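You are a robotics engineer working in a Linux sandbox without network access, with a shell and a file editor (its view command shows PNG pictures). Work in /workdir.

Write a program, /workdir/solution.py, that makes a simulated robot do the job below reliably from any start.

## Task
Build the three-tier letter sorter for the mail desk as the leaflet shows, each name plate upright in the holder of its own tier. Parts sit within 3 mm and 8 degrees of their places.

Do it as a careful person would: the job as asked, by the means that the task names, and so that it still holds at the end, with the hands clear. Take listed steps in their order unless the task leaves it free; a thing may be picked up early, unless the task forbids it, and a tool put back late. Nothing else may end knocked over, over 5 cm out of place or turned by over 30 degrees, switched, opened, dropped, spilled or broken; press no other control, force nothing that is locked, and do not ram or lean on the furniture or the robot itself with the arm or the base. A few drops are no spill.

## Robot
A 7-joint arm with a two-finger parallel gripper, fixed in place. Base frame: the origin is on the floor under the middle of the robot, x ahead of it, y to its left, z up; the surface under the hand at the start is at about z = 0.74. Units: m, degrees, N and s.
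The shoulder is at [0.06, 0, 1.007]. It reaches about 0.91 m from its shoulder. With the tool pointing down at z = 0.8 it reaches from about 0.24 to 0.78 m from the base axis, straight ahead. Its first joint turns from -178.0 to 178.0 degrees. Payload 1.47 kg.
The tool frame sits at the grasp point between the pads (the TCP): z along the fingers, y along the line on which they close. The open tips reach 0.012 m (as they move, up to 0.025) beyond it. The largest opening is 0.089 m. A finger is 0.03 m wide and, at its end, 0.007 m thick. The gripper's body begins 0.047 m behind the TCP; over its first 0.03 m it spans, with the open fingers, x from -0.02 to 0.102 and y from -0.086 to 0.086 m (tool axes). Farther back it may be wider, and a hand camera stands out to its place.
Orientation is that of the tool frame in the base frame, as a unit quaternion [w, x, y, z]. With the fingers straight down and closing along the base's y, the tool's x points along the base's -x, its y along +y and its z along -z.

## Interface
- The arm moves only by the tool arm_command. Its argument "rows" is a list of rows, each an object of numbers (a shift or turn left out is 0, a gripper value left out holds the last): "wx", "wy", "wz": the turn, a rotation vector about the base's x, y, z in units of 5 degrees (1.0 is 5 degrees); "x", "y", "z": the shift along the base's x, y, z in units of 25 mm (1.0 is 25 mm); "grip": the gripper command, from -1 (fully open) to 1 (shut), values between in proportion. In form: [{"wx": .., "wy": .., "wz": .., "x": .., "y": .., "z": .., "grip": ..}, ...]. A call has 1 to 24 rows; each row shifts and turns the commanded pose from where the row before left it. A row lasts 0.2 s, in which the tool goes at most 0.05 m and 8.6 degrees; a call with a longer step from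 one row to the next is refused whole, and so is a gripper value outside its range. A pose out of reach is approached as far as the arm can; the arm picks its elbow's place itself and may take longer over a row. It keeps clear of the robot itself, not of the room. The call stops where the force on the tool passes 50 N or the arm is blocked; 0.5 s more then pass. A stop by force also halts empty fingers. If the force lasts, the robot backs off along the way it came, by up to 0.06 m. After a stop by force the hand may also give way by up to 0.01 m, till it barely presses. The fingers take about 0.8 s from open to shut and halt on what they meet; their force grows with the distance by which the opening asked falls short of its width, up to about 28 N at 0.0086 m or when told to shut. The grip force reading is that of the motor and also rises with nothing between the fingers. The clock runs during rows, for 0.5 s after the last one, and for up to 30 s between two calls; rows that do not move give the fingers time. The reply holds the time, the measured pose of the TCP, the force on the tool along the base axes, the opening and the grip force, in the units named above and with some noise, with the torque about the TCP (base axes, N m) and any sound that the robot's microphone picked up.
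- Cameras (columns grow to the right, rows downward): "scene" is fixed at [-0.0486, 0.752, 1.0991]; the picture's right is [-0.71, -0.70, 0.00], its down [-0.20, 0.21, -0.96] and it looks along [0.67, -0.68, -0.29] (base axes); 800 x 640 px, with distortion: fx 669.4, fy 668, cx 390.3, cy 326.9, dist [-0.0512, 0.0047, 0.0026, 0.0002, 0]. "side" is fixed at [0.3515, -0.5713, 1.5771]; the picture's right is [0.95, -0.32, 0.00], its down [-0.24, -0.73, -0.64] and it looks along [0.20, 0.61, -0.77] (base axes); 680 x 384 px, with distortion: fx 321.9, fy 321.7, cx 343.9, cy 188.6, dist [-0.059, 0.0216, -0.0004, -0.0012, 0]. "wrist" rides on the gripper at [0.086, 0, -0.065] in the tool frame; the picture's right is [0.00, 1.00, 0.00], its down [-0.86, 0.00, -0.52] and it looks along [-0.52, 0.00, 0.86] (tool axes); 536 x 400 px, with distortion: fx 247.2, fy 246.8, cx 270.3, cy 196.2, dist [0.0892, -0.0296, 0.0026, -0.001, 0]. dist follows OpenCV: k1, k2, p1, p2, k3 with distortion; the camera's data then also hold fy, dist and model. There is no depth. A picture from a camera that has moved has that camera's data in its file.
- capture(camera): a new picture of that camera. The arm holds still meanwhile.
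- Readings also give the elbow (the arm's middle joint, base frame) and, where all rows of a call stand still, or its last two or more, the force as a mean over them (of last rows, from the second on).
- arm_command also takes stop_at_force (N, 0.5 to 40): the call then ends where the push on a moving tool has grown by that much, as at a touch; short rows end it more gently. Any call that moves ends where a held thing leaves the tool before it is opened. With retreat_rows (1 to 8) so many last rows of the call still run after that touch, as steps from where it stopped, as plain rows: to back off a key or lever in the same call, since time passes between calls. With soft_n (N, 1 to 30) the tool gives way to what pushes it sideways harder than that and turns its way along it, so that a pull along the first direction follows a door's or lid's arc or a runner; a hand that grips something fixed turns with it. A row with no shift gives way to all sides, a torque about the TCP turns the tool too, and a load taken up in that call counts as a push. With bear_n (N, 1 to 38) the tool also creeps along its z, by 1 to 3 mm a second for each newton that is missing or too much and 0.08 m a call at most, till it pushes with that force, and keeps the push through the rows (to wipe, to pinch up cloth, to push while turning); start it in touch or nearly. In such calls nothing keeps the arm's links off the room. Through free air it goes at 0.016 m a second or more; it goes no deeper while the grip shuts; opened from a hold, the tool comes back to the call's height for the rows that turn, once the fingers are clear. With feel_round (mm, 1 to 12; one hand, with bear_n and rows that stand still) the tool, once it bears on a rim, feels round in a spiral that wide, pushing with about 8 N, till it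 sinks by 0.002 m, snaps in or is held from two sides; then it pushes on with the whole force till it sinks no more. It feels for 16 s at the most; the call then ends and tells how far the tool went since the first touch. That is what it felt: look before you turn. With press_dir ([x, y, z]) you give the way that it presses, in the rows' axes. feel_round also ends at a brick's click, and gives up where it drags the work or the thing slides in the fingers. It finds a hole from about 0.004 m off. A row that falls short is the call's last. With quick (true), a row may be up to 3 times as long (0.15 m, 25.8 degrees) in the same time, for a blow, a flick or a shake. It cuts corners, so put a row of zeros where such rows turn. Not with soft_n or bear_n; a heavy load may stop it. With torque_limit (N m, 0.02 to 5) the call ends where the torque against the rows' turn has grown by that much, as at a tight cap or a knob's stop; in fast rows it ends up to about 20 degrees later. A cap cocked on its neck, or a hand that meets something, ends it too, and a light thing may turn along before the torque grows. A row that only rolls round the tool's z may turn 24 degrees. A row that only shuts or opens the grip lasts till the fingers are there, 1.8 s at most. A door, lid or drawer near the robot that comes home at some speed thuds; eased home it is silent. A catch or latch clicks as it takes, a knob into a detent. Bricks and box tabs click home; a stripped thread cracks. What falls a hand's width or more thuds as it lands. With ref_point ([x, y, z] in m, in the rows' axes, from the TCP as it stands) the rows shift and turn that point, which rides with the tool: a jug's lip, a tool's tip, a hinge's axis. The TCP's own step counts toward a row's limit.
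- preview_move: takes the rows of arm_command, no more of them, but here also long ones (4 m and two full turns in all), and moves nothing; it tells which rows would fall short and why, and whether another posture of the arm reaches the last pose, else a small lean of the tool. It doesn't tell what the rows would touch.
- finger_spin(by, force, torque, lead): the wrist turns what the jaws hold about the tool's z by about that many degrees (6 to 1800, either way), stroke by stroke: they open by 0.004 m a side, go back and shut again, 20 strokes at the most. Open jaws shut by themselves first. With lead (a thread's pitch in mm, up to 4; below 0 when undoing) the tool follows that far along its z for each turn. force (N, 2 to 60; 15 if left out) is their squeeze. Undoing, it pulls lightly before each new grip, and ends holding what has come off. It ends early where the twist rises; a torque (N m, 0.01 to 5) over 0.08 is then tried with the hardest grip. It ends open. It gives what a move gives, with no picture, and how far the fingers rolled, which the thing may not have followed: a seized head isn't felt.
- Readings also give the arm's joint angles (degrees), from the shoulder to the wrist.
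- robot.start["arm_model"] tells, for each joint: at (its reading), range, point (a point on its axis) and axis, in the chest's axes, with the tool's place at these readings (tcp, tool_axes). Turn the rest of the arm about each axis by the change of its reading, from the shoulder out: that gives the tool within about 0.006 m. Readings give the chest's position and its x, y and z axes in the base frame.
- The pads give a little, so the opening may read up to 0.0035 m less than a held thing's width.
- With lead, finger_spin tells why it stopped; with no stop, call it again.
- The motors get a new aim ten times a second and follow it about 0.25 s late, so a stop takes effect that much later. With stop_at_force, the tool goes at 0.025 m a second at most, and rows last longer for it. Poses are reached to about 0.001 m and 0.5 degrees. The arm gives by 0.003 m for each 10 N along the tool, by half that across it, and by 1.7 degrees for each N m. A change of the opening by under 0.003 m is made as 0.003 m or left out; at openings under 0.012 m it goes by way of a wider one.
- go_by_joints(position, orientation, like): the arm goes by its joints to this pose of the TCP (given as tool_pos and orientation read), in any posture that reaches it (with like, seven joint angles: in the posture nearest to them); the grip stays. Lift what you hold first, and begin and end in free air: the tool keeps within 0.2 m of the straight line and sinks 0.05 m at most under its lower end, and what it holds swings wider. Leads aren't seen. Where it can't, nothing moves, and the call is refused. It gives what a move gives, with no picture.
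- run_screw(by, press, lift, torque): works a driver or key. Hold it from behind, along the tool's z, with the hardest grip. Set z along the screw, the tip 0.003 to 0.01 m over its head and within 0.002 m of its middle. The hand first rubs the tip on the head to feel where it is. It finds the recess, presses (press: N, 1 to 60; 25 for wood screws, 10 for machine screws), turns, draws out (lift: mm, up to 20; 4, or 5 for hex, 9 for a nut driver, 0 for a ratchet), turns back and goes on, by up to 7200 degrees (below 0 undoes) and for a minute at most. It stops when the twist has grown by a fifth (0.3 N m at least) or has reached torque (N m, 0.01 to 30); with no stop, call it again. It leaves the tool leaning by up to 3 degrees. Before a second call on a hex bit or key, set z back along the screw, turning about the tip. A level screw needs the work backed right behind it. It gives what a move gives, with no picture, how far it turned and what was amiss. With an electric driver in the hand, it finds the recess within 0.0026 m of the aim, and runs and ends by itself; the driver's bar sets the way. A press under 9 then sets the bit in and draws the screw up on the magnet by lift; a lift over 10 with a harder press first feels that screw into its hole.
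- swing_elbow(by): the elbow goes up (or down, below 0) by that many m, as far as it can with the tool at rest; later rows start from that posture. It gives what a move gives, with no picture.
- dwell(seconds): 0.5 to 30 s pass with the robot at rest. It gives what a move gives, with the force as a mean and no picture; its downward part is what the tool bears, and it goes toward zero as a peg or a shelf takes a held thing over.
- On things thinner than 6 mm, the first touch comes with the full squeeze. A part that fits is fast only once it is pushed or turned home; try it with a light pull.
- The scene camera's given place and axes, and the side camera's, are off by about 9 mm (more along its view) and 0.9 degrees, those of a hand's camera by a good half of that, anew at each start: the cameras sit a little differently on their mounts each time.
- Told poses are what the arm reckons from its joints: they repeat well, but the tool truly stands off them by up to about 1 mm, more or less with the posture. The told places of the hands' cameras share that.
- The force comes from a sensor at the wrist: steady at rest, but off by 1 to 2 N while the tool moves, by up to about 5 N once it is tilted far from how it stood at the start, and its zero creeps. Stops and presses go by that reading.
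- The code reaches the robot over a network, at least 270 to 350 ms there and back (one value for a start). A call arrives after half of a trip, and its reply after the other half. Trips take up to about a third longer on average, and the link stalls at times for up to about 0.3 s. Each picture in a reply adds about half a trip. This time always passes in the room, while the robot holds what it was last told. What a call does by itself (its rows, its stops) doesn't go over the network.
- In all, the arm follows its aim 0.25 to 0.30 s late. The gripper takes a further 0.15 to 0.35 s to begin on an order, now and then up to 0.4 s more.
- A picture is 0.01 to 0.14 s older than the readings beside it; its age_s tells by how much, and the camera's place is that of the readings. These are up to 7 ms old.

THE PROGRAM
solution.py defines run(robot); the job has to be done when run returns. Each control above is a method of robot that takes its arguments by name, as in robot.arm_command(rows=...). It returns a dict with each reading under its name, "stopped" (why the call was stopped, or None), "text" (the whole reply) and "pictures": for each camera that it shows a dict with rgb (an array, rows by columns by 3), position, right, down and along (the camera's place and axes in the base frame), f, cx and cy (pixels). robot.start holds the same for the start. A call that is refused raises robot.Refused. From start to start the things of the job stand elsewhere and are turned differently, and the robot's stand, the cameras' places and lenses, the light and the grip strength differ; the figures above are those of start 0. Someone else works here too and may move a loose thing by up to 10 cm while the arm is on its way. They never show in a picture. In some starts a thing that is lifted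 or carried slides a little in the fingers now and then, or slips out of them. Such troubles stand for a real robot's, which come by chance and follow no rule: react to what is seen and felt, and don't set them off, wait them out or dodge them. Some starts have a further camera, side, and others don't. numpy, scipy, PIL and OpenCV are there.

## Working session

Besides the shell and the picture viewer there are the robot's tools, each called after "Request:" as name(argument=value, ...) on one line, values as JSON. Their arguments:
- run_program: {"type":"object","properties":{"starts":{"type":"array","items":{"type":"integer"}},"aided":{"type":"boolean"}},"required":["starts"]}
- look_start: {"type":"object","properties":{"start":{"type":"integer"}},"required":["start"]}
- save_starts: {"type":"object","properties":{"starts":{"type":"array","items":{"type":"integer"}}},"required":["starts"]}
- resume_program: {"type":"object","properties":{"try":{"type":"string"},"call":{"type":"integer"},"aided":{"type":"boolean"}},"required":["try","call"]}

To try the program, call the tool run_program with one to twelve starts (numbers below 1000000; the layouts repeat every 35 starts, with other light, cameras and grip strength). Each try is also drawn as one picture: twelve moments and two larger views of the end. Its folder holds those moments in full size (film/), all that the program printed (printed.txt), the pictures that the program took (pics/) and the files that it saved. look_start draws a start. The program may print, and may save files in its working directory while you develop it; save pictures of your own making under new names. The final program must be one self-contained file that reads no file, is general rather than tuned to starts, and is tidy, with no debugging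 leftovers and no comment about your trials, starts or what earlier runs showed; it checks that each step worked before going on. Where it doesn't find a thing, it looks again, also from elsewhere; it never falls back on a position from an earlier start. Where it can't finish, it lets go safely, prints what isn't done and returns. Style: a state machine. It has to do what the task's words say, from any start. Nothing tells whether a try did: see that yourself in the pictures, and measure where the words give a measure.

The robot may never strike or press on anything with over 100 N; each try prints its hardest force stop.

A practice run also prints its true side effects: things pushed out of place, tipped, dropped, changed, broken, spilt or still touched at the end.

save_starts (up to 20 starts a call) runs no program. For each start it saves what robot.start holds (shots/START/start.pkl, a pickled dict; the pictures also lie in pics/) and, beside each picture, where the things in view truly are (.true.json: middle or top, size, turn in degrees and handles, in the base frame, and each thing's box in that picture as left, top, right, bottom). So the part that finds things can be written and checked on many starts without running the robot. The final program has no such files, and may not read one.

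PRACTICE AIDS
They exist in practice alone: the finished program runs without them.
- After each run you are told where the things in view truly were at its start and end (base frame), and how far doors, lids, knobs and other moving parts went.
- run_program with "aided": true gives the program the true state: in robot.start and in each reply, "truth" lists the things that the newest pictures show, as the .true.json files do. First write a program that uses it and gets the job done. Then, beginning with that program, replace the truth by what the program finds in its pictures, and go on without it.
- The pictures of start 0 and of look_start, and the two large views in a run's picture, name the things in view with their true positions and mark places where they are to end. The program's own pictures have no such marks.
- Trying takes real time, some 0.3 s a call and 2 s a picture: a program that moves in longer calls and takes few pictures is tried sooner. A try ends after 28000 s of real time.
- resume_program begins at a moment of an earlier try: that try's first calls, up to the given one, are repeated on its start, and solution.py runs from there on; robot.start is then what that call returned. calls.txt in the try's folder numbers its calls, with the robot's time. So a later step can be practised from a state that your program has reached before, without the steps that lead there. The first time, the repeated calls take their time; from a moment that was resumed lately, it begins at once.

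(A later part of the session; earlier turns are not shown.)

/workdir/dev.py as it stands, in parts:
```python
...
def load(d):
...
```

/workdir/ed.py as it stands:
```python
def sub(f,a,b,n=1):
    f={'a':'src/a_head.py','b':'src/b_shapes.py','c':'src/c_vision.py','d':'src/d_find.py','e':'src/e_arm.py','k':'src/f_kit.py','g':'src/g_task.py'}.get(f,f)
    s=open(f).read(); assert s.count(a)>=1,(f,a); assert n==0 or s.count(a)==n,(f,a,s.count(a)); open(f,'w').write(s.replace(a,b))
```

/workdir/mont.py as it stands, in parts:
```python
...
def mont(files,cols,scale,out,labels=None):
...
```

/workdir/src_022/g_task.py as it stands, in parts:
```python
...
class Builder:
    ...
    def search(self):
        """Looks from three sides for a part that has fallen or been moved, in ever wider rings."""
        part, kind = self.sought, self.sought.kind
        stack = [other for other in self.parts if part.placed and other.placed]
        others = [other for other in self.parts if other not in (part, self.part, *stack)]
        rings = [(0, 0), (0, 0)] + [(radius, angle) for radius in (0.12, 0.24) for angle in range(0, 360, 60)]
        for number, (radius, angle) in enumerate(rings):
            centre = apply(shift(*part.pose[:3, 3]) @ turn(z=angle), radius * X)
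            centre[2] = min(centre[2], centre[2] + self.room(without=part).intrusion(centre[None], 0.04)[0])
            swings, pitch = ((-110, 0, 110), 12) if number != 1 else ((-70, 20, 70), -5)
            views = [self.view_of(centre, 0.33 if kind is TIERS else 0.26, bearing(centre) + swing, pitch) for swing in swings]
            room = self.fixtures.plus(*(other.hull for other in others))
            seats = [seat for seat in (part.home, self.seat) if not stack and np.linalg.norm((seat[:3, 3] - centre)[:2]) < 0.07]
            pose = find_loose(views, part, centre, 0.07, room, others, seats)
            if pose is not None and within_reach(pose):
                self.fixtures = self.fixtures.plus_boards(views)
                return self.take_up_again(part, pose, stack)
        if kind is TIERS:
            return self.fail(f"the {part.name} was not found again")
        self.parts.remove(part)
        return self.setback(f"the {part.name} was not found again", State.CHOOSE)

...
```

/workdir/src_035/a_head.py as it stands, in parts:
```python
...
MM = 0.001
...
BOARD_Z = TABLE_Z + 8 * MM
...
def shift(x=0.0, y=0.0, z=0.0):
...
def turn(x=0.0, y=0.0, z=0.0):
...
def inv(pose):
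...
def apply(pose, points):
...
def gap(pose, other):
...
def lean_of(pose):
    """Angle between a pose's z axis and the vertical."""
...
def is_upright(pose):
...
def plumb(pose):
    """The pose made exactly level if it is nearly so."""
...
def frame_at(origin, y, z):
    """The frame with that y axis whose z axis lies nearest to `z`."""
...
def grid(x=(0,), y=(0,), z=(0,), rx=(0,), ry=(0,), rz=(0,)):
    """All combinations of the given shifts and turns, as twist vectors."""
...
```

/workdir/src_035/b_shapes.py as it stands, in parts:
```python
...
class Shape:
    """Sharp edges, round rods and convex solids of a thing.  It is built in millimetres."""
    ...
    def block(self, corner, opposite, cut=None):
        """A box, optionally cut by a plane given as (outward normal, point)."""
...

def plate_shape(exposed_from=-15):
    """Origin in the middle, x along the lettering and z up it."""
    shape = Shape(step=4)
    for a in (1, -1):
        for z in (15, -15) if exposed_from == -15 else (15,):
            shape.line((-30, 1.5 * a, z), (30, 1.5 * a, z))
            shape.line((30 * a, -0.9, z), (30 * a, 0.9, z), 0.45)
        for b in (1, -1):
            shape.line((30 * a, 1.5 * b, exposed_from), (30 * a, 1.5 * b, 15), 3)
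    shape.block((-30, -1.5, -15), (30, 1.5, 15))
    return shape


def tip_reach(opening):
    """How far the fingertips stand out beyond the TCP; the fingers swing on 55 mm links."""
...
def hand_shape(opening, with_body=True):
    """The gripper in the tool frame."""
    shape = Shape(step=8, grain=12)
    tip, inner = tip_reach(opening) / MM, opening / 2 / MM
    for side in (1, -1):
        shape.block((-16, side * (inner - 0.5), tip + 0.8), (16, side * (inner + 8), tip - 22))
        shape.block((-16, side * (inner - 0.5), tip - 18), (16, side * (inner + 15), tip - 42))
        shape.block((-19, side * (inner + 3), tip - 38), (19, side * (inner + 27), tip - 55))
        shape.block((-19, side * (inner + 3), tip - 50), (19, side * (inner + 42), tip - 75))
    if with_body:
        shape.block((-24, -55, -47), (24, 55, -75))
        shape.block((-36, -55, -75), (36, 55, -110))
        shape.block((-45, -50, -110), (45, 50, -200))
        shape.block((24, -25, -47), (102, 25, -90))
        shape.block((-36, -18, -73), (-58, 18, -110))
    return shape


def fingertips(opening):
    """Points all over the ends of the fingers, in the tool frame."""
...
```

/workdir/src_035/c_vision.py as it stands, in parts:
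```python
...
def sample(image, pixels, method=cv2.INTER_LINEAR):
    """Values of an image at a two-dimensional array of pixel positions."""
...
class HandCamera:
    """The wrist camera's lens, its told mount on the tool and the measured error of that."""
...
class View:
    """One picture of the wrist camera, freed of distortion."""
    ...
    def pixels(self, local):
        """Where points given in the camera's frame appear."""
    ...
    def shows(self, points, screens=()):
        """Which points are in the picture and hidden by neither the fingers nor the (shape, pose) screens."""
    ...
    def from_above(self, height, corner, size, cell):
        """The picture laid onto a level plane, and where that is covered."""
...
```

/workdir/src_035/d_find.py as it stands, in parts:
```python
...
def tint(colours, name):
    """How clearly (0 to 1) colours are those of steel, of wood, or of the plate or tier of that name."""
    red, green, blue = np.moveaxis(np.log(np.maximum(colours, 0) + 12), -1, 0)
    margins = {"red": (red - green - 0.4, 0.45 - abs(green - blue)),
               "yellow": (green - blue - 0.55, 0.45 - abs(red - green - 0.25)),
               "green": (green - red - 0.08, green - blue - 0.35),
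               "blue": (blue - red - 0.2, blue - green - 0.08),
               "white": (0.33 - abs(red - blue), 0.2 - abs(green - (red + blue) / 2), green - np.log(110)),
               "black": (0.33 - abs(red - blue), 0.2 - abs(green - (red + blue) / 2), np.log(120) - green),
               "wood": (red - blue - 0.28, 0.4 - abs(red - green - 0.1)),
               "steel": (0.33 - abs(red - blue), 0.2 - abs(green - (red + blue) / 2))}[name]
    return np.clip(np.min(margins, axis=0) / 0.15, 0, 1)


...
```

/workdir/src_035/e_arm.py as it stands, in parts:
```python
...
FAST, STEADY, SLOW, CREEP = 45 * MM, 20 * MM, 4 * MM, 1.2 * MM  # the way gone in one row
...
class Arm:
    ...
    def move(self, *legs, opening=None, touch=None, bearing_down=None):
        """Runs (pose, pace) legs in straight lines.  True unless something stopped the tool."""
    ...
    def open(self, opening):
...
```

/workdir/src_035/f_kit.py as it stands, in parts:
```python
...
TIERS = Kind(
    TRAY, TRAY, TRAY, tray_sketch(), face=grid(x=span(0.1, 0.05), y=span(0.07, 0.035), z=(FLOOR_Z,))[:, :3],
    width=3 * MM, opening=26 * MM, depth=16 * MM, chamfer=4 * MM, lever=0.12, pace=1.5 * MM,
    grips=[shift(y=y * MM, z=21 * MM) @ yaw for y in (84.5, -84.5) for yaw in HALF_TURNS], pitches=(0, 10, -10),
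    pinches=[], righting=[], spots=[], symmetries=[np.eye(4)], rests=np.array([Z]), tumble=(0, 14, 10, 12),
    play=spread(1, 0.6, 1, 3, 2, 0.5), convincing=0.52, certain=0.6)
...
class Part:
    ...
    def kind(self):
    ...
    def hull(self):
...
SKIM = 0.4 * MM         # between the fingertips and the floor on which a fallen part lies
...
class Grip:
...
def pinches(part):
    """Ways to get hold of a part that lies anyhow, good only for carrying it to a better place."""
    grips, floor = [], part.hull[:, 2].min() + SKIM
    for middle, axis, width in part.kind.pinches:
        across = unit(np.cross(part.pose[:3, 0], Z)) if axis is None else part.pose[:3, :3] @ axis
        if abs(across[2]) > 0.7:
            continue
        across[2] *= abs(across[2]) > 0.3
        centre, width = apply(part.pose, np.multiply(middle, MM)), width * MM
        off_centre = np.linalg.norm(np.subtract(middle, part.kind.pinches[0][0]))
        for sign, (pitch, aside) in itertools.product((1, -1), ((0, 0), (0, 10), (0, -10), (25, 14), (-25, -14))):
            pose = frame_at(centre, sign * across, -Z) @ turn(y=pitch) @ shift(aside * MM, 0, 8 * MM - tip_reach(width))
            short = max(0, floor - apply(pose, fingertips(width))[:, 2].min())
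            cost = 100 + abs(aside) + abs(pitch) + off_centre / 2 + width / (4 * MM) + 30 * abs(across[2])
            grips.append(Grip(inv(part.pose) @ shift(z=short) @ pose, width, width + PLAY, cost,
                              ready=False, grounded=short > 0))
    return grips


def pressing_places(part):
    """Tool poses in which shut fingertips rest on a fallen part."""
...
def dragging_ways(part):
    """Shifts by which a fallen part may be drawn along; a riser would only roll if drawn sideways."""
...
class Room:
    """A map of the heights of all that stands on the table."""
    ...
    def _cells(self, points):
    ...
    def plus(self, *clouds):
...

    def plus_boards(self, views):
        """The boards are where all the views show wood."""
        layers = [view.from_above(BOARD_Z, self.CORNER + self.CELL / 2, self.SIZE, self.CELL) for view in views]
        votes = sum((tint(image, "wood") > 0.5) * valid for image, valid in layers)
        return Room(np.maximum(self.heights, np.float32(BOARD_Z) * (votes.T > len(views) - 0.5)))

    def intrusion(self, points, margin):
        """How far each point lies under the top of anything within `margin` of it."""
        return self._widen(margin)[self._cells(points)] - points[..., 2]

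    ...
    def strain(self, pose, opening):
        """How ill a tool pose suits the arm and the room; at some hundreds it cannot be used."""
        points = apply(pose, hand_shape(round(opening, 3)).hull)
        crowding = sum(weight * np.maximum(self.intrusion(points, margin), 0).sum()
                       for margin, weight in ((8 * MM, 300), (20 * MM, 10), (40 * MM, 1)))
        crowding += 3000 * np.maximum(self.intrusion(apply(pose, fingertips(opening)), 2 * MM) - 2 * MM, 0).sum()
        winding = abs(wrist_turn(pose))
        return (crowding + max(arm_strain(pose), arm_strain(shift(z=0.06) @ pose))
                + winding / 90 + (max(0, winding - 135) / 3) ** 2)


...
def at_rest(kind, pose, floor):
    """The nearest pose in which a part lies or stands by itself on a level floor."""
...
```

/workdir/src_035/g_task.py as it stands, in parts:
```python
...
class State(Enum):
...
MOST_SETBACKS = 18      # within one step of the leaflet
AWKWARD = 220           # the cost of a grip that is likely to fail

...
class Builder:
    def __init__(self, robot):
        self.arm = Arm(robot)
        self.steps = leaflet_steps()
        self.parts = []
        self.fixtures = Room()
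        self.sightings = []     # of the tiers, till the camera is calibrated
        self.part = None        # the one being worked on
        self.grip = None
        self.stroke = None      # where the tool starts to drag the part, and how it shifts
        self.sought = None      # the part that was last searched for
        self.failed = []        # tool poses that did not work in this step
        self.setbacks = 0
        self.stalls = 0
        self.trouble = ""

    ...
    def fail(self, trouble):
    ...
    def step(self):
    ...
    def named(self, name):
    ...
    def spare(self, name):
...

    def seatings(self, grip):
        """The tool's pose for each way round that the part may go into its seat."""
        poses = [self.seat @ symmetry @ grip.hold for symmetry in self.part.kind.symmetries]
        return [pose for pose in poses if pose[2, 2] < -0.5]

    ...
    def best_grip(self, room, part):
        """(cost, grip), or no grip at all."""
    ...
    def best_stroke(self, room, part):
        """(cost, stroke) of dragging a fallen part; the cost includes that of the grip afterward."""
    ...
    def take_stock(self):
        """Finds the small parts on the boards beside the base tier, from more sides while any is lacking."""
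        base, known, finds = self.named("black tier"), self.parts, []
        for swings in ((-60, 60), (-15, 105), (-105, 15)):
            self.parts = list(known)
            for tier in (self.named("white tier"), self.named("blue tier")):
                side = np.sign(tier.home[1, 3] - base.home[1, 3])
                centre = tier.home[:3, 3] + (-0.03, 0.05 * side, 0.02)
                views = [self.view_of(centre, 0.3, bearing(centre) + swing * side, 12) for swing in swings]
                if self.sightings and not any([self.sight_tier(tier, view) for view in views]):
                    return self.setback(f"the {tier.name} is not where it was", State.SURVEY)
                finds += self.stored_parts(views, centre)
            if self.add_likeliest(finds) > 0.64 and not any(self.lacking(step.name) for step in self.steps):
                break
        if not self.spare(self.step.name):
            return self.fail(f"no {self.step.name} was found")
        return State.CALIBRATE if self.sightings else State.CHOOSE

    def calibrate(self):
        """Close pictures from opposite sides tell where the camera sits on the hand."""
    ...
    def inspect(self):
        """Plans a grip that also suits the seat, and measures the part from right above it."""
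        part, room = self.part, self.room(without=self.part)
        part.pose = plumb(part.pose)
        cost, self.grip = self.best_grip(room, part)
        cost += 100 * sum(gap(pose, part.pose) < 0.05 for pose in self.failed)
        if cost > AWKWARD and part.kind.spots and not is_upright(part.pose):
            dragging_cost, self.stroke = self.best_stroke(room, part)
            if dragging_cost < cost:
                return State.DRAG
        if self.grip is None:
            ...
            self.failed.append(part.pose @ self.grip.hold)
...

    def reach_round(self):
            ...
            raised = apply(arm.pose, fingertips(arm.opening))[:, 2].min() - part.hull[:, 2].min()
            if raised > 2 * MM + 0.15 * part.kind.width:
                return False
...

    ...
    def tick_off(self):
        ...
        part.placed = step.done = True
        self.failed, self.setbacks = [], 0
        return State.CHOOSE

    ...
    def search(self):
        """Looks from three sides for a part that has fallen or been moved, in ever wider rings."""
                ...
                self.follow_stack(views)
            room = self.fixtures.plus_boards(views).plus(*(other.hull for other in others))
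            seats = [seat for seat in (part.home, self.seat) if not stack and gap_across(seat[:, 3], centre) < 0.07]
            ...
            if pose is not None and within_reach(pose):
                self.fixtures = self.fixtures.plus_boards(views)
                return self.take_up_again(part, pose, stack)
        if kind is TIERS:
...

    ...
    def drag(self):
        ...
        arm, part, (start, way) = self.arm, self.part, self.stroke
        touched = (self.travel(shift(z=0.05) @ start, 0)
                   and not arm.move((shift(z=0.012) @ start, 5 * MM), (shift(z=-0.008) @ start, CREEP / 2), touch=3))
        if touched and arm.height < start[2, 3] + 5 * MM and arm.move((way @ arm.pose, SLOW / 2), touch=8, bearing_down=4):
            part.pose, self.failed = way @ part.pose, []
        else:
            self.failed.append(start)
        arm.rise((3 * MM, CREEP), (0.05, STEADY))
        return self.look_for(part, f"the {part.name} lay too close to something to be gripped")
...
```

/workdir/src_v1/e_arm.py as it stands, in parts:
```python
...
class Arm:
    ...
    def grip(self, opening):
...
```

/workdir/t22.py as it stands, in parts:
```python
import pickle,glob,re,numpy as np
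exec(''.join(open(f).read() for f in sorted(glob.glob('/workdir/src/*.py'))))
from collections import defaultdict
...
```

```bash
cd /workdir; cat > sn.py <<'E'
"""snapshots as builders"""
import gzip,pickle,glob,sys,numpy as np
exec(''.join(open(f).read() for f in sorted(glob.glob('/workdir/src/*.py'))))
np.set_printoptions(precision=2,suppress=True,linewidth=170)
_st=pickle.load(open('shots/0/start.pkl','rb'))
def build(S):
    class R: start=_st
    b=Builder(R);b.arm.reply=S['reply'];b.arm.held=S['held'];b.failed=S['failed']
    for s,d in zip(b.steps,S['done']): s.done=d
    b.fixtures=Room(S['heights'])
    for name,pose,sh,home,placed in S['parts']:
        p=Part(name,pose,None,home,placed)
        if isinstance(sh,str): p.shape=getattr(p.kind,sh)
        else: p.shape=Shape(1);p.shape.__dict__.update(sh)
        b.parts.append(p)
    b.part,b.sought=(None if S[k] is None else b.parts[S[k]] for k in('part','sought'))
    b.grip=Grip(**S['grip']) if S['grip'] else None
    return b
def snaps(pattern,state):
    for f in sorted(glob.glob(f'runs/{pattern}*/snaps.pkl')):
        d=f.split('/')[1];T=open(f'runs/{d}/trace.txt').read().split('\n')
        for z in pickle.load(open(f,'rb')):
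            S=pickle.loads(gzip.decompress(z))
            if S['state']==state:
                i=next(i for i,l in enumerate(T) if l.startswith(state.upper()) and l.endswith(f"call {S['call']}]"))
                j=next((j for j in range(i+1,len(T)) if T[j][:1].isupper()),len(T)-1)
                yield d.replace('_start','_'),S['call'],build(S),T[i:j+1]
E
cat > t26.py <<'E'
from sn import *
import re
def fine(opening):
    sh=Shape(8,4);tip,inner=tip_reach(opening)/MM,opening/2/MM
    out=[]
    for a,b in (((-15,0,0),(15,7,-22)),((-15,0,-18),(15,15,-42)),((-19,3,-38),(19,27,-55)),((-19,3,-50),(19,42,-75))):
        sh=Shape(8,4)
        for side in(1,-1): sh.block((a[0],side*(inner+a[1]),tip+a[2]),(b[0],side*(inner+b[1]),tip+b[2]))
        out.append(sh.hull)
    return out
for d,n,b,T in snaps(sys.argv[1],'grasp'):
    if b.grip.ready and not b.grip.grounded: continue
    room=b.room(b.part);goal=b.part.pose@b.grip.hold
    z=[float(re.search(r'\[(.*?)\]',l)[1].split()[2]) for l in T if 'force on' in l]
    ws=[l.split(' w ')[1].split()[0] for l in T if l.startswith('  #')]
    print(d,n,b.part.name[-5:],f'w{b.grip.width*1e3:.0f} lean{lean_of(goal):.0f} tilt{lean_of(b.part.pose):.0f} strain{room.strain(goal,b.grip.opening):.0f}',*['/'.join(f'{room.intrusion(apply(goal,h),m).max()*1e3:.0f}' for m in(0,2*MM,4*MM)) for h in fine(b.grip.opening)],'short',f'{z[0]-goal[2,3]*1e3:.0f}' if z else '-',T[-1].split()[0][:4],min(ws,key=float))
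E
sleep 560; cat v/1.txt v/2.txt
```

```text
runs/035_start142 31
runs/035_start146 58
runs/035_start148 10
runs/035_start145 11
runs/035_start147 36
runs/031_start121 65
runs/031_start130 47
runs/031_start48 49
runs/031_start99 20
runs/031_start70 14
runs/031_start112 44
runs/035_start141 58
```

```bash
cd /workdir; python t26.py '03[15]' | grep -v "031_112" | awk '{k=$1$3$4$5$6$(NF-1); if(!(k in s)){s[k]=1; print}}' | sed 's/^03//'
```

```text
1_121 95 riser w15 lean52 tilt90 strain47 -1/-1/-1 -12/-12/-12 11/13/15 8/8/8 short -0 AIM 14.8
1_121 133 riser w72 lean44 tilt46 strain10 2/2/2 -6/-6/-6 -12/-12/-12 -10/-10/-10 short 1 SEAR 56.9
1_121 155 riser w72 lean0 tilt90 strain6 -4/-4/-4 -22/-22/-22 -42/-42/-42 -54/-54/-14 short -4 SEAR 0.0
1_121 169 riser w15 lean0 tilt90 strain30 -0/-0/18 -18/-18/-0 -20/-20/-20 -32/-32/-11 short 0 SET_ 14.8
1_121 281 riser w15 lean0 tilt56 strain3 -16/-16/-16 -34/-34/-34 -54/-54/-54 -66/-66/-30 short - SET_ 14.8
1_121 339 riser w15 lean25 tilt90 strain281 16/36/36 16/19/19 2/3/3 -8/-8/-8 short 31 SEAR 27.4
1_121 417 riser w15 lean0 tilt90 strain804 34/35/35 16/17/17 -4/-3/-3 -16/-15/-15 short 36 SEAR 27.4
1_121 443 riser w72 lean25 tilt90 strain379 22/29/32 16/16/16 -7/-6/-4 -20/-18/-18 short 20 SEAR 83.9
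1_121 490 riser w72 lean25 tilt90 strain965 32/32/32 13/16/16 -9/-5/-1 -20/-15/-12 short 32 GIVE 83.9
1_130 86 riser w15 lean0 tilt39 strain3 -14/-14/-14 -32/-32/-32 -52/-52/-52 -54/-54/-34 short - SET_ 14.8
1_130 105 riser w15 lean52 tilt90 strain6 -0/-0/-0 -12/-12/-11 -21/-21/-21 -28/-28/-28 short -0 AIM 14.8
1_130 192 riser w15 lean52 tilt90 strain80 -0/-0/-0 -11/9/11 15/15/15 8/8/8 short 6 SEAR 26.6
1_130 204 riser w15 lean1 tilt90 strain17 -0/-0/-0 -18/-18/-18 -3/-3/-3 -15/-15/-15 short 0 SET_ 14.8
1_130 263 riser w15 lean25 tilt34 strain71 8/8/8 -8/-8/-8 -25/-25/-25 -36/-36/-36 short 6 SEAR 27.4
1_130 282 riser w15 lean25 tilt28 strain299 7/7/7 -11/-10/-10 -27/-27/-27 -38/-38/-38 short 6 SEAR 26.3
1_130 292 riser w15 lean25 tilt36 strain93 5/8/8 -8/-8/-8 -25/-25/-25 -36/-36/-36 short 6 SEAR 23.3
1_130 311 riser w15 lean25 tilt32 strain429 25/25/25 9/9/9 -11/-11/-8 -19/-19/-19 short 12 SEAR 26.6
1_130 330 riser w15 lean25 tilt38 strain379 10/10/10 -9/-7/-6 -27/-24/-24 -36/-35/-34 short 9 SEAR 26.6
1_130 365 riser w15 lean0 tilt36 strain364 10/10/10 -8/-8/-8 -28/-28/-28 -40/-40/-40 short 9 SEAR 26.6
1_130 382 riser w15 lean25 tilt33 strain547 10/10/10 -8/-8/-7 -27/-24/-24 -40/-35/-35 short 9 SEAR 26.3
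1_130 400 riser w15 lean25 tilt35 strain578 17/17/17 1/1/1 -19/-16/-16 -29/-27/-27 short - SEAR 0.0
1_48 232 plate w30 lean0 tilt90 strain24 -1/-1/-1 -19/-19/-19 -39/-39/-39 -51/-51/-51 short -1 SET_ 29.9
1_48 249 plate w60 lean52 tilt90 strain8 -2/-2/-2 -13/-13/-13 -22/-22/-22 7/7/7 short -2 AIM 60.1
1_48 310 hoop w8 lean0 tilt85 strain550 -1/-1/-1 -19/-19/17 44/44/44 32/32/32 short 23 SEAR 20.5
1_48 324 hoop w8 lean25 tilt87 strain1379 8/8/8 -8/25/28 50/52/53 39/40/41 short 30 SEAR 20.0
1_48 354 hoop w8 lean25 tilt85 strain591 -2/-0/-0 -16/8/16 38/42/44 29/31/32 short 21 SEAR 19.6
1_48 460 hoop w8 lean0 tilt85 strain825 -0/-0/-0 -18/18/18 45/45/45 33/33/33 short 25 GIVE 20.0
1_70 83 riser w15 lean0 tilt90 strain4 -8/-8/-8 -26/-26/-26 -46/-46/-46 -11/-11/-11 short -1 SET_ 14.8
1_70 108 riser w15 lean52 tilt90 strain2 -0/-0/-0 -11/-11/-11 -20/-20/-20 -28/-28/-28 short -1 AIM 14.8
1_99 48 plate w60 lean0 tilt45 strain28 0/0/0 -18/-18/-18 -38/-38/-37 -50/-50/-1 short - SET_ 59.8
1_99 66 plate w60 lean52 tilt90 strain39 -3/-3/-3 -14/-14/-14 -23/-23/-23 -3/1/4 short -2 AIM 59.8
1_99 315 hoop w8 lean0 tilt68 strain11 -0/-0/-0 -18/-18/-18 -38/-38/-38 -50/-50/-50 short 1 SET_ 7.5
5_141 63 plate w30 lean25 tilt90 strain22 1/4/7 -8/-8/-8 -24/-19/-7 -22/-18/-9 short -1 SET_ 29.9
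5_141 85 plate w60 lean52 tilt90 strain4 -2/-2/-2 -13/-13/-13 -22/-22/-22 -3/2/6 short -2 AIM 60.1
5_141 139 riser w72 lean0 tilt90 strain26 -12/-12/-12 -30/-30/-5 -25/-25/-25 -37/-37/-37 short -5 SET_ 72.0
5_141 161 riser w15 lean52 tilt90 strain5 -1/-1/1 -12/-12/-12 -21/-21/-21 -28/-28/-28 short -0 AIM 14.8
5_141 220 riser w15 lean0 tilt90 strain62 -0/8/8 -10/-10/4 -10/-10/-7 -22/-22/-19 short 8 SEAR 27.4
5_141 275 riser w15 lean25 tilt90 strain24 -0/1/1 -9/-9/-9 1/1/7 -4/-4/-4 short 8 SEAR 27.4
5_142 102 riser w15 lean25 tilt45 strain33 8/15/18 8/8/8 -7/-7/-7 -18/-18/-18 short 6 SET_ 14.8
5_142 122 riser w15 lean52 tilt90 strain3 -1/-1/-1 -12/-12/-12 -21/-21/-21 -28/-28/-28 short 0 AIM 14.8
5_142 185 riser w15 lean0 tilt90 strain6 -1/-1/-1 -19/-19/-19 -39/-3/-3 -15/-15/-15 short 1 SET_ 14.8
5_142 325 hoop w8 lean0 tilt86 strain0 -11/-11/-11 -29/-29/-29 -49/-49/-49 -61/-61/-61 short - SET_ 7.7
5_142 371 hoop w8 lean25 tilt87 strain24 3/3/3 -13/-13/-13 -30/-30/-30 -41/-41/-41 short 4 SET_ 7.7
5_145 40 plate w30 lean0 tilt90 strain5 -1/-1/-1 -19/-19/-19 -39/-39/-39 -24/-24/-15 short -1 SET_ 30.0
5_145 60 plate w60 lean52 tilt90 strain4 -2/-2/-2 -13/-13/-13 -22/-22/-22 -0/4/6 short -2 AIM 60.1
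5_146 44 plate w3 lean0 tilt0 strain1 -15/-5/-5 -23/-23/-23 -43/-43/-43 -55/-55/-55 short - SET_ 2.9
5_146 61 plate w30 lean0 tilt90 strain1 -1/-1/-1 -19/-19/-19 -39/-39/-39 -51/-51/-51 short -1 SET_ 30.0
5_146 82 plate w60 lean52 tilt90 strain5 -2/-2/-2 -13/-13/-13 -22/-22/-22 -0/4/6 short -2 AIM 60.1
5_146 143 riser w15 lean52 tilt90 strain2 -1/-1/-1 -12/-12/-12 -21/-21/-21 -28/-28/-8 short -0 AIM 14.8
5_146 176 riser w15 lean0 tilt90 strain1 -4/-4/-4 -22/-22/-22 -42/-42/-42 -54/-54/-54 short -4 SET_ 14.8
5_146 246 plate w30 lean0 tilt90 strain97 -1/-1/-1 -19/-19/-19 -39/5/11 -29/-29/-1 short 5 SEAR 42.0
5_148 74 riser w15 lean52 tilt90 strain13 -1/-1/-1 -12/-12/-12 -21/-21/-21 -28/-28/-28 short 0 AIM 14.9
5_148 233 riser w72 lean0 tilt73 strain4 -10/-10/-10 -28/-28/-28 -48/-48/-48 -60/-60/-60 short - SEAR 45.6
```

```bash
cd /workdir; cat > t27.py <<'E'
from sn import *
from mont import mont
L=pickle.load(open('runs/035_start141/log.pkl','rb'))
for z in pickle.load(open('runs/035_start141/snaps.pkl','rb')):
    S=pickle.loads(gzip.decompress(z))
    if S['call']==275: break
b=build(S);cam=HandCamera(L[0][2]);cam.error=S['error']
V=[View(cam,L[n][2]['pictures']['wrist'],L[n-1][2]) for n in [i for i in range(276) if L[i][0]=='capture'][-3:]]
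R=Room();lay=[v.from_above(BOARD_Z,R.CORNER+R.CELL/2,R.SIZE,R.CELL) for v in V]
c=R._cells(b.part.pose[:3,3]);sl=(slice(c[1]-40,c[1]+40),slice(c[0]-40,c[0]+40))
ims=[np.clip(im[sl][...,::-1],0,255).astype(np.uint8) for im,_ in lay]
votes=sum((tint(im,'wood')>.5)*v for im,v in lay)
H=b.room(b.part).heights.T[sl]
ims+=[np.dstack([np.uint8(votes[sl]*80)]*3),np.dstack([np.uint8(np.clip((H-.74)*1e4,0,255))]*3).copy()]
for p in apply(b.part.pose@b.grip.hold,fingertips(b.grip.opening)): i,j=R._cells(p);ims[-1][j-c[1]+40,i-c[0]+40]=(0,0,255)
mont([cv2.resize(i,None,fx=3,fy=3,interpolation=0) for i in ims],5,1,'v/a.png',list('abcde'))
E
rm -f v/a.png; python t27.py
```

```text
(no output)
```

View /workdir/v/a.png

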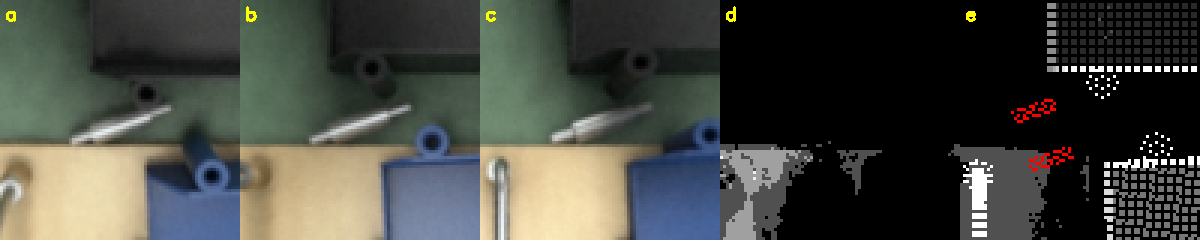

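```bash
cd /workdir; cat > t28.py <<'E'
from sn import *
from mont import mont
ims=[]
for run_ in ('035_start141','035_start146','031_start130','031_start48'):
    L=pickle.load(open(f'runs/{run_}/log.pkl','rb'));S=pickle.loads(gzip.decompress(pickle.load(open(f'runs/{run_}/snaps.pkl','rb'))[0]));b=build(S)
    cam=HandCamera(L[0][2]);cam.error=S['error']
    C=[i for i in range(32) if L[i][0]=='capture'];V=[View(cam,L[n][2]['pictures']['wrist'],L[n-1][2]) for n in C]
    T={}
    for n in C:
        for t in L[n][2]['truth']:
            if 'hoop' in t['name']: T[round(t['centre'][1],1)]=t
    for t in T.values():
        side=np.sign(t['centre'][1]-b.named('black tier').home[1,3]);F=shift(*t['centre'][:2],BOARD_Z)@turn(z=t['yaw'])
        u,v=np.meshgrid(np.arange(-60,340),np.arange(-150,250));P=apply(F,np.dstack([u,v*side,0*u])*MM)
        best=max(V,key=lambda w:w.shows(P[::20,::20].reshape(-1,3)).mean()-.3*gap(w.pose,F@shift(.14,.05*side,.3)))
        im=np.clip(sample(best.image,best.pixels(apply(inv(best.pose),P)))[...,::-1],0,255).astype(np.uint8).copy()
        g=im.astype(float).sum(2);e=lambda a,o:o+int(abs(np.diff(a)).argmax())+.5
        print(run_,side,t['yaw'],'u',e(np.median(g[60:320,10:55],0),-50),e(np.median(g[270:345,335:399],0),275),'v',e(np.median(g[15:55,50:330],1),-135),e(np.median(g[335:380,50:330],1),185))
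        ims.append(cv2.resize(im,None,fx=.7,fy=.7))
mont(ims,4,1,'v/a.png',list('abcdefgh'))
E
rm -f v/a.png; python t28.py
```

```text
035_start141 1.0 0.0 u -47.5 304.5 v -104.5 204.5
035_start141 -1.0 1.0 u -19.5 327.5 v -110.5 203.5
035_start146 1.0 0.0 u -33.5 305.5 v -110.5 204.5
035_start146 -1.0 1.0 u -19.5 304.5 v -104.5 205.5
031_start130 1.0 0.0 u -25.5 329.5 v -105.5 203.5
031_start130 -1.0 0.0 u -25.5 303.5 v -105.5 205.5
031_start48 1.0 0.0 u -24.5 303.5 v -112.5 205.5
031_start48 -1.0 0.0 u -47.5 304.5 v -105.5 204.5
```

View /workdir/v/a.png

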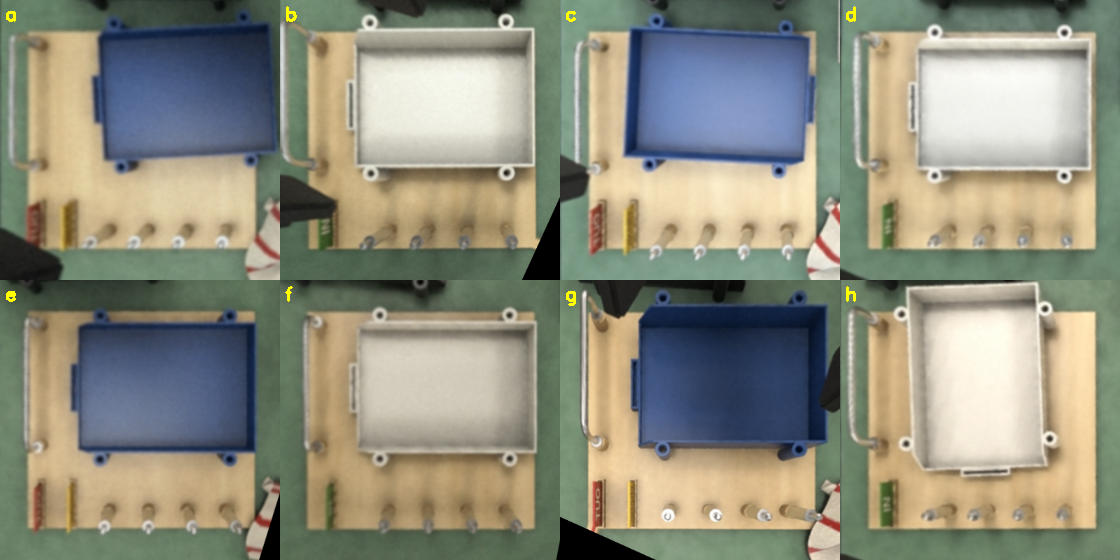

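```bash
cd /workdir; python - <<'E'
from ed import sub
import re
s=open('src/f_kit.py').read();i=s.index('    def plus_boards');j=s.index('    def intrusion');open('src/f_kit.py','w').write(s[:i]+s[j:])
sub('d','''               "wood": (red - blue - 0.28, 0.4 - abs(red - green - 0.1)),
''','')
sub('d','those of steel, of wood, or of','those of steel, or of')
sub('b','''def plate_shape(''','''def board_points(hoop, outward):
    """Points all over a board of the kit, which reaches back and `outward` from the hoop that stands in it."""
    along, across = (axis * np.sign(axis @ way) for axis, way in zip(hoop[:3, :2].T, (outward, X)))
    places = grid(np.arange(-105, 205, 1.4), np.arange(-20, 304, 1.4))[:, :2] * MM
    return places @ np.array([along, across]) * (1, 1, 0) + (*hoop[:2, 3], BOARD_Z)


def plate_shape(''')
sub('b','''    shape = Shape(step=8, grain=12)
''','''    shape = Shape(step=8, grain=12 if with_body else 4)
''')
sub('g','''        if not self.spare(self.step.name):
            return self.fail(f"no {self.step.name} was found")
''','''        if not self.spare(self.step.name):
            return self.fail(f"no {self.step.name} was found")
        self.fixtures = self.fixtures.plus(*(board_points(hoop.home, Y * (hoop.home - base.home)[1, 3])
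                                             for hoop in self.spare("hoop")))
''')
sub('g','self.fixtures.plus_boards(views).plus(*(other','self.fixtures.plus(*(other')
sub('g','''                self.fixtures = self.fixtures.plus_boards(views)
''','')
sub('k','''        crowding += 3000 * np.maximum(self.intrusion(apply(pose, fingertips(opening)), 2 * MM) - 2 * MM, 0).sum()
''','''        fingers = hand_shape(round(opening, 3), with_body=False).hull
        depth = self.intrusion(apply(pose, fingers[fingers[:, 2] > tip_reach(opening) - 0.048]), 2 * MM).max()
        blocking = np.interp(depth / MM, (2, 10, 40), (0, 160, 400))
''')
sub('k','return (crowding + max','return (crowding + blocking + max')
sub('k','''        if abs(across[2]) > 0.7:
            continue
        across[2] *= abs(across[2]) > 0.3
''','''        slope = abs(across[2])
        if slope > min(0.7, 12 / width):
            continue
        across[2] *= slope > min(0.3, 4.5 / width)
''')
sub('k','''        for sign, (pitch, aside) in itertools.product((1, -1), ((0, 0), (0, 10), (0, -10), (25, 14), (-25, -14))):
            pose = frame_at(centre, sign * across, -Z) @ turn(y=pitch) @ shift(aside * MM, 0, 8 * MM - tip_reach(width))
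            short = max(0, floor - apply(pose, fingertips(width))[:, 2].min())
            cost = 100 + abs(aside) + abs(pitch) + off_centre / 2 + width / (4 * MM) + 30 * abs(across[2])
''','''        for sign, (pitch, aside), askance in itertools.product((1, -1), stances, (0, 3, -3)):
            pose = frame_at(centre, sign * across, -Z) @ turn(y=pitch) @ shift(aside * MM, askance * MM)
            pose = pose @ shift(z=8 * MM - tip_reach(width))
            short = max(0, floor - apply(pose, fingertips(width))[:, 2].min())
            cost = 100 + abs(aside) + abs(pitch) + 8 * abs(askance) + off_centre / 2 + width / (4 * MM) + 30 * slope
''')
sub('k','''    grips, floor = [], part.hull[:, 2].min() + SKIM
''','''    grips, floor = [], part.hull[:, 2].min() + SKIM
    stances = ((0, 0), (0, 10), (0, -10), (12, 12), (-12, -12), (25, 14), (-25, -14))
''')
sub('g','if raised > 2 * MM + 0.15 * part.kind.width:','if raised > 2 * MM + (0.15 if grip.ready else 0.45) * part.kind.width:')
sub('g','AWKWARD = 220 ','AWKWARD = 280 ')
sub('g','''        self.setbacks = 0
        self.stalls''','''        self.attempts = []      # (state, the part's pose) for each grasp and drag in this step
        self.setbacks = 0
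        self.stalls''')
sub('g','self.failed, self.setbacks = [], 0','self.failed, self.attempts, self.setbacks = [], [], 0')
sub('g','''    def seatings(self, grip):''','''    def tried_here(self, state):
        return sum(tried is state and gap(pose, self.part.pose) < 0.01 for tried, pose in self.attempts)

    def seatings(self, grip):''')
sub('g','''        cost += 100 * sum(gap(pose, part.pose) < 0.05 for pose in self.failed)
''','''        cost += 80 * self.tried_here(State.GRASP)
''')
sub('g','if dragging_cost < cost:','if dragging_cost + 150 * self.tried_here(State.DRAG) < cost:')
sub('g','''        part.pose = plumb(part.pose)
        reached =''','''        part.pose = plumb(part.pose)
        self.attempts.append((State.GRASP, part.pose))
        reached =''')
sub('g','''        touched = (self.travel''','''        self.attempts.append((State.DRAG, part.pose))
        self.failed.append(start)
        touched = (self.travel''')
sub('g','''        if touched and arm.height < start[2, 3] + 5 * MM and arm.move((way @ arm.pose, SLOW / 2), touch=8, bearing_down=4):
            part.pose, self.failed = way @ part.pose, []
        else:
            self.failed.append(start)
''','''        if touched and arm.height < start[2, 3] + 5 * MM:
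            arm.move((way @ arm.pose, SLOW / 2), touch=8, bearing_down=4)
''')
E
cat > t29.py <<'E'
from sn import *
import time
seen=set()
for d,n,b,T in snaps(sys.argv[1],'inspect'):
    p=b.part
    if is_upright(p.pose) or p.kind is TIERS or '112' in d: continue
    key=(d,tuple((p.pose[:3,3]*100).round()))
    if key in seen: continue
    seen.add(key);b.failed=[]
    base=b.named('black tier');b.fixtures=b.fixtures.plus(*(board_points(h.home,Y*(h.home-base.home)[1,3]) for h in b.spare('hoop')))
    room=b.room(p);t0=time.time();c,g=b.best_grip(room,p);goal=p.pose@g.hold
    fingers=hand_shape(round(g.opening,3),False).hull;dep=room.intrusion(apply(goal,fingers[fingers[:,2]>tip_reach(g.opening)-.048]),2*MM).max()
    s=f'{d} {n} {p.name[-5:]} tilt{lean_of(p.pose):.0f} w{g.width*1e3:.0f} lean{lean_of(goal):.0f} cost {g.cost:.0f}/{c:.0f} depth {dep*1e3:.0f}'
    if c>200: k,(st,way)=b.best_stroke(room,p);s+=f' | drag {k:.0f} {(way[:2,3]*1e3).round()} {time.time()-t0:.0f}s'
    if c>20 and (c>135 or dep>.002): print(s)
E
python t29.py '03[15]'
```

```text
031_121 132 riser tilt46 w15 lean0 cost 119/363 depth 15 | drag 152 [-43.  12.] 1s
031_121 167 riser tilt90 w15 lean12 cost 128/151 depth 1
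031_121 337 riser tilt90 w15 lean52 cost 0/565 depth 37 | drag 859 [-24.  -5.] 1s
031_121 361 riser tilt90 w15 lean52 cost 0/548 depth 36 | drag 929 [-25.  -2.] 1s
031_130 262 riser tilt34 w15 lean0 cost 109/279 depth 9 | drag 1 [ 35. -28.] 2s
031_48 309 hoop tilt85 w8 lean25 cost 180/988 depth 35 | drag 106 [ 5. 45.] 3s
031_48 322 hoop tilt87 w8 lean25 cost 180/1399 depth 50 | drag 795 [ 4. 45.] 3s
031_99 47 plate tilt45 w60 lean0 cost 130/158 depth 1
031_99 312 hoop tilt68 w8 lean0 cost 127/141 depth 1
035_141 60 plate tilt90 w30 lean25 cost 170/185 depth 2
035_141 138 riser tilt90 w72 lean0 cost 128/154 depth -3
035_141 204 riser tilt90 w15 lean12 cost 133/635 depth 32 | drag 354 [-22.  12.] 1s
035_141 218 riser tilt90 w15 lean12 cost 133/303 depth 9 | drag 785 [-23.  11.] 1s
035_141 443 riser tilt90 w15 lean12 cost 133/281 depth 8 | drag 288 [-24.   6.] 1s
035_141 470 riser tilt90 w15 lean12 cost 128/272 depth 8 | drag 306 [24. -6.] 1s
035_142 101 riser tilt45 w15 lean12 cost 133/173 depth -2
035_142 370 hoop tilt87 w8 lean0 cost 102/166 depth 4
035_146 245 plate tilt90 w30 lean12 cost 142/234 depth -0 | drag 121 [45.  6.] 4s
035_146 256 plate tilt90 w30 lean0 cost 118/228 depth -1 | drag 121 [45.  6.] 4s
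035_147 41 plate tilt1 w60 lean0 cost 154/431 depth 9 | drag 150 [ 14. -20.] 4s
035_147 53 plate tilt90 w60 lean0 cost 115/311 depth 10 | drag 192 [  0. -25.] 4s
035_148 230 riser tilt73 w15 lean25 cost 148/403 depth 16 | drag 111 [-45.  -5.] 1s
```

```bash
cd /workdir; python - <<'E'
from ed import sub
sub('k','''        depth = self.intrusion(apply(pose, fingers[fingers[:, 2] > tip_reach(opening) - 0.048]), 2 * MM).max()
        blocking = np.interp(depth / MM, (2, 10, 40), (0, 160, 400))
''','''        fingers = apply(pose, fingers[fingers[:, 2] > tip_reach(opening) - 0.048])
        blocking = sum(share * np.interp(self.intrusion(fingers, margin).max() / MM, (2, 10, 40), (0, 100, 400))
                       for margin, share in ((0, 1.2), (2 * MM, 0.4)))
''')
sub('k','range(0, 360, 90), (0, 10, -10)):','range(0, 360, 90), (0, 8, -8, 12, -12)):')
E
python t29.py '03[15]' | grep "|"; cat > t30.py <<'E'
from sn import *
for d,n,b,T in snaps(sys.argv[1],'inspect'):
    if n!=int(sys.argv[2]): continue
    p=b.part;room=b.room(p);b.failed=[]
    st=sorted(pressing_places(p),key=lambda q:room.strain(q,0))[:3];print([round(room.strain(q,0)) for q in st])
    for way in dragging_ways(p):
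        g=replace(p,pose=at_rest(p.kind,way@p.pose,p.hull[:,2].min()));c,gr=b.best_grip(room,g);core=.6*g.hull+.4*g.hull.mean(0)
        print(way[:2,3]*1e3,round(c),gr.width,room.intrusion(core,0).max(),[round(room.strain(way@q,0)) for q in st])
    t=b.named('white tier');print((inv(t.pose)@p.pose)[:3,2:]*(1,1e3))
E
python t30.py 031_start121 337
```

```text
031_121 132 riser tilt46 w15 lean0 cost 119/404 depth 15 | drag 152 [-43.  12.] 1s
031_121 337 riser tilt90 w15 lean52 cost 0/767 depth 37 | drag 750 [-24.  -5.] 1s
031_121 361 riser tilt90 w15 lean0 cost 143/626 depth 35 | drag 718 [-25.  -2.] 1s
031_130 262 riser tilt34 w15 lean25 cost 172/268 depth 9 | drag 1 [ 35. -28.] 2s
031_48 309 hoop tilt85 w8 lean0 cost 151/767 depth 40 | drag 106 [ 5. 45.] 3s
031_48 322 hoop tilt87 w8 lean25 cost 180/1639 depth 50 | drag 795 [ 4. 45.] 4s
035_141 204 riser tilt90 w15 lean12 cost 133/724 depth 32 | drag 314 [-22.  12.] 1s
035_141 218 riser tilt90 w15 lean12 cost 133/303 depth 9 | drag 783 [-23.  11.] 1s
035_141 443 riser tilt90 w15 lean12 cost 133/281 depth 8 | drag 288 [-24.   6.] 1s
035_141 470 riser tilt90 w15 lean12 cost 128/272 depth 8 | drag 291 [-24.   6.] 1s
035_146 245 plate tilt90 w30 lean0 cost 118/228 depth 5 | drag 121 [45.  6.] 4s
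035_146 256 plate tilt90 w30 lean0 cost 118/228 depth -1 | drag 121 [45.  6.] 4s
035_147 41 plate tilt1 w60 lean0 cost 154/422 depth 9 | drag 150 [ 14. -20.] 4s
035_147 53 plate tilt90 w60 lean12 cost 144/284 depth 10 | drag 192 [  0. -25.] 4s
035_148 230 riser tilt73 w15 lean25 cost 148/451 depth 16 | drag 111 [-45.  -5.] 1s
[16, 17, 47]
[24.4   5.46] 648 0.07200000000000001 0.03299563809897288 [487, 488, 63]
[43.91  9.82] 528 0.015 0.03304451526537522 [183, 184, 490]
[-24.4   -5.46] 167 0.015 0.0323942425321222 [151, 152, 399]
[-43.91  -9.82] 189 0.015 0.033046482218652806 [410, 411, 432]
[[  0.98  81.31]
 [  0.21 -72.52]
 [  0.    11.46]]
```

```bash
cd /workdir && ls && wc -l src/*.py && cat mk.sh && ls runs | tail -20
```

```text
__pycache__
dev.py
devlog.py
dg.sh
dims.pkl
dr.py
dry.py
dump.py
ed.py
exp_head.py
fitdims.py
fp.py
fromsnap.py
geo.py
hunt.py
jj.py
lib0.py
mk.sh
mksnap.sh
mont.py
old.py
oldblend.py
oldstrain.py
oldway.py
pics
rp.py
rs.py
rs2.py
runs
shots
slips.py
sn.py
snap.py
snaps
solution.py
src
src_021
src_022
src_026
src_030
src_035
src_v1
st.py
start0
stop.py
summ.py
t1.py
t10.py
t11.py
t12.py
t13.py
t14.py
t15.py
t16.py
t2.py
t20.py
t21.py
t22.py
t23.py
t24.py
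t25.py
t26.py
t27.py
t28.py
t29.py
t3.py
t30.py
t4.py
t5.py
t6.py
t7.py
t8.py
t9.py
tr.py
truth.py
v
   140 src/a_head.py
   277 src/b_shapes.py
   239 src/c_vision.py
   145 src/d_find.py
   193 src/e_arm.py
   419 src/f_kit.py
   621 src/g_task.py
  2034 total
#!/bin/bash
# mk.sh [run_dir call] : development build;  mk.sh final : the plain program
cd /workdir
cat src/*.py > solution.py
[ "$1" = final ] && exit
cat devlog.py >> solution.py
if [ -n "$1" ]; then echo "_REPLAY=('/workdir/$1',$2)" >> solution.py; else echo "_REPLAY=None" >> solution.py; fi
[ -n "$RATES" ] && echo "_RATES=dict($RATES)" >> solution.py
python -m py_compile solution.py
026_start135
027_start123
028_start123
029_start123
030_start123
031_start112
031_start121
031_start130
031_start48
031_start70
031_start99
032_start48
033_start121
034_start130
035_start141
035_start142
035_start145
035_start146
035_start147
035_start148
```

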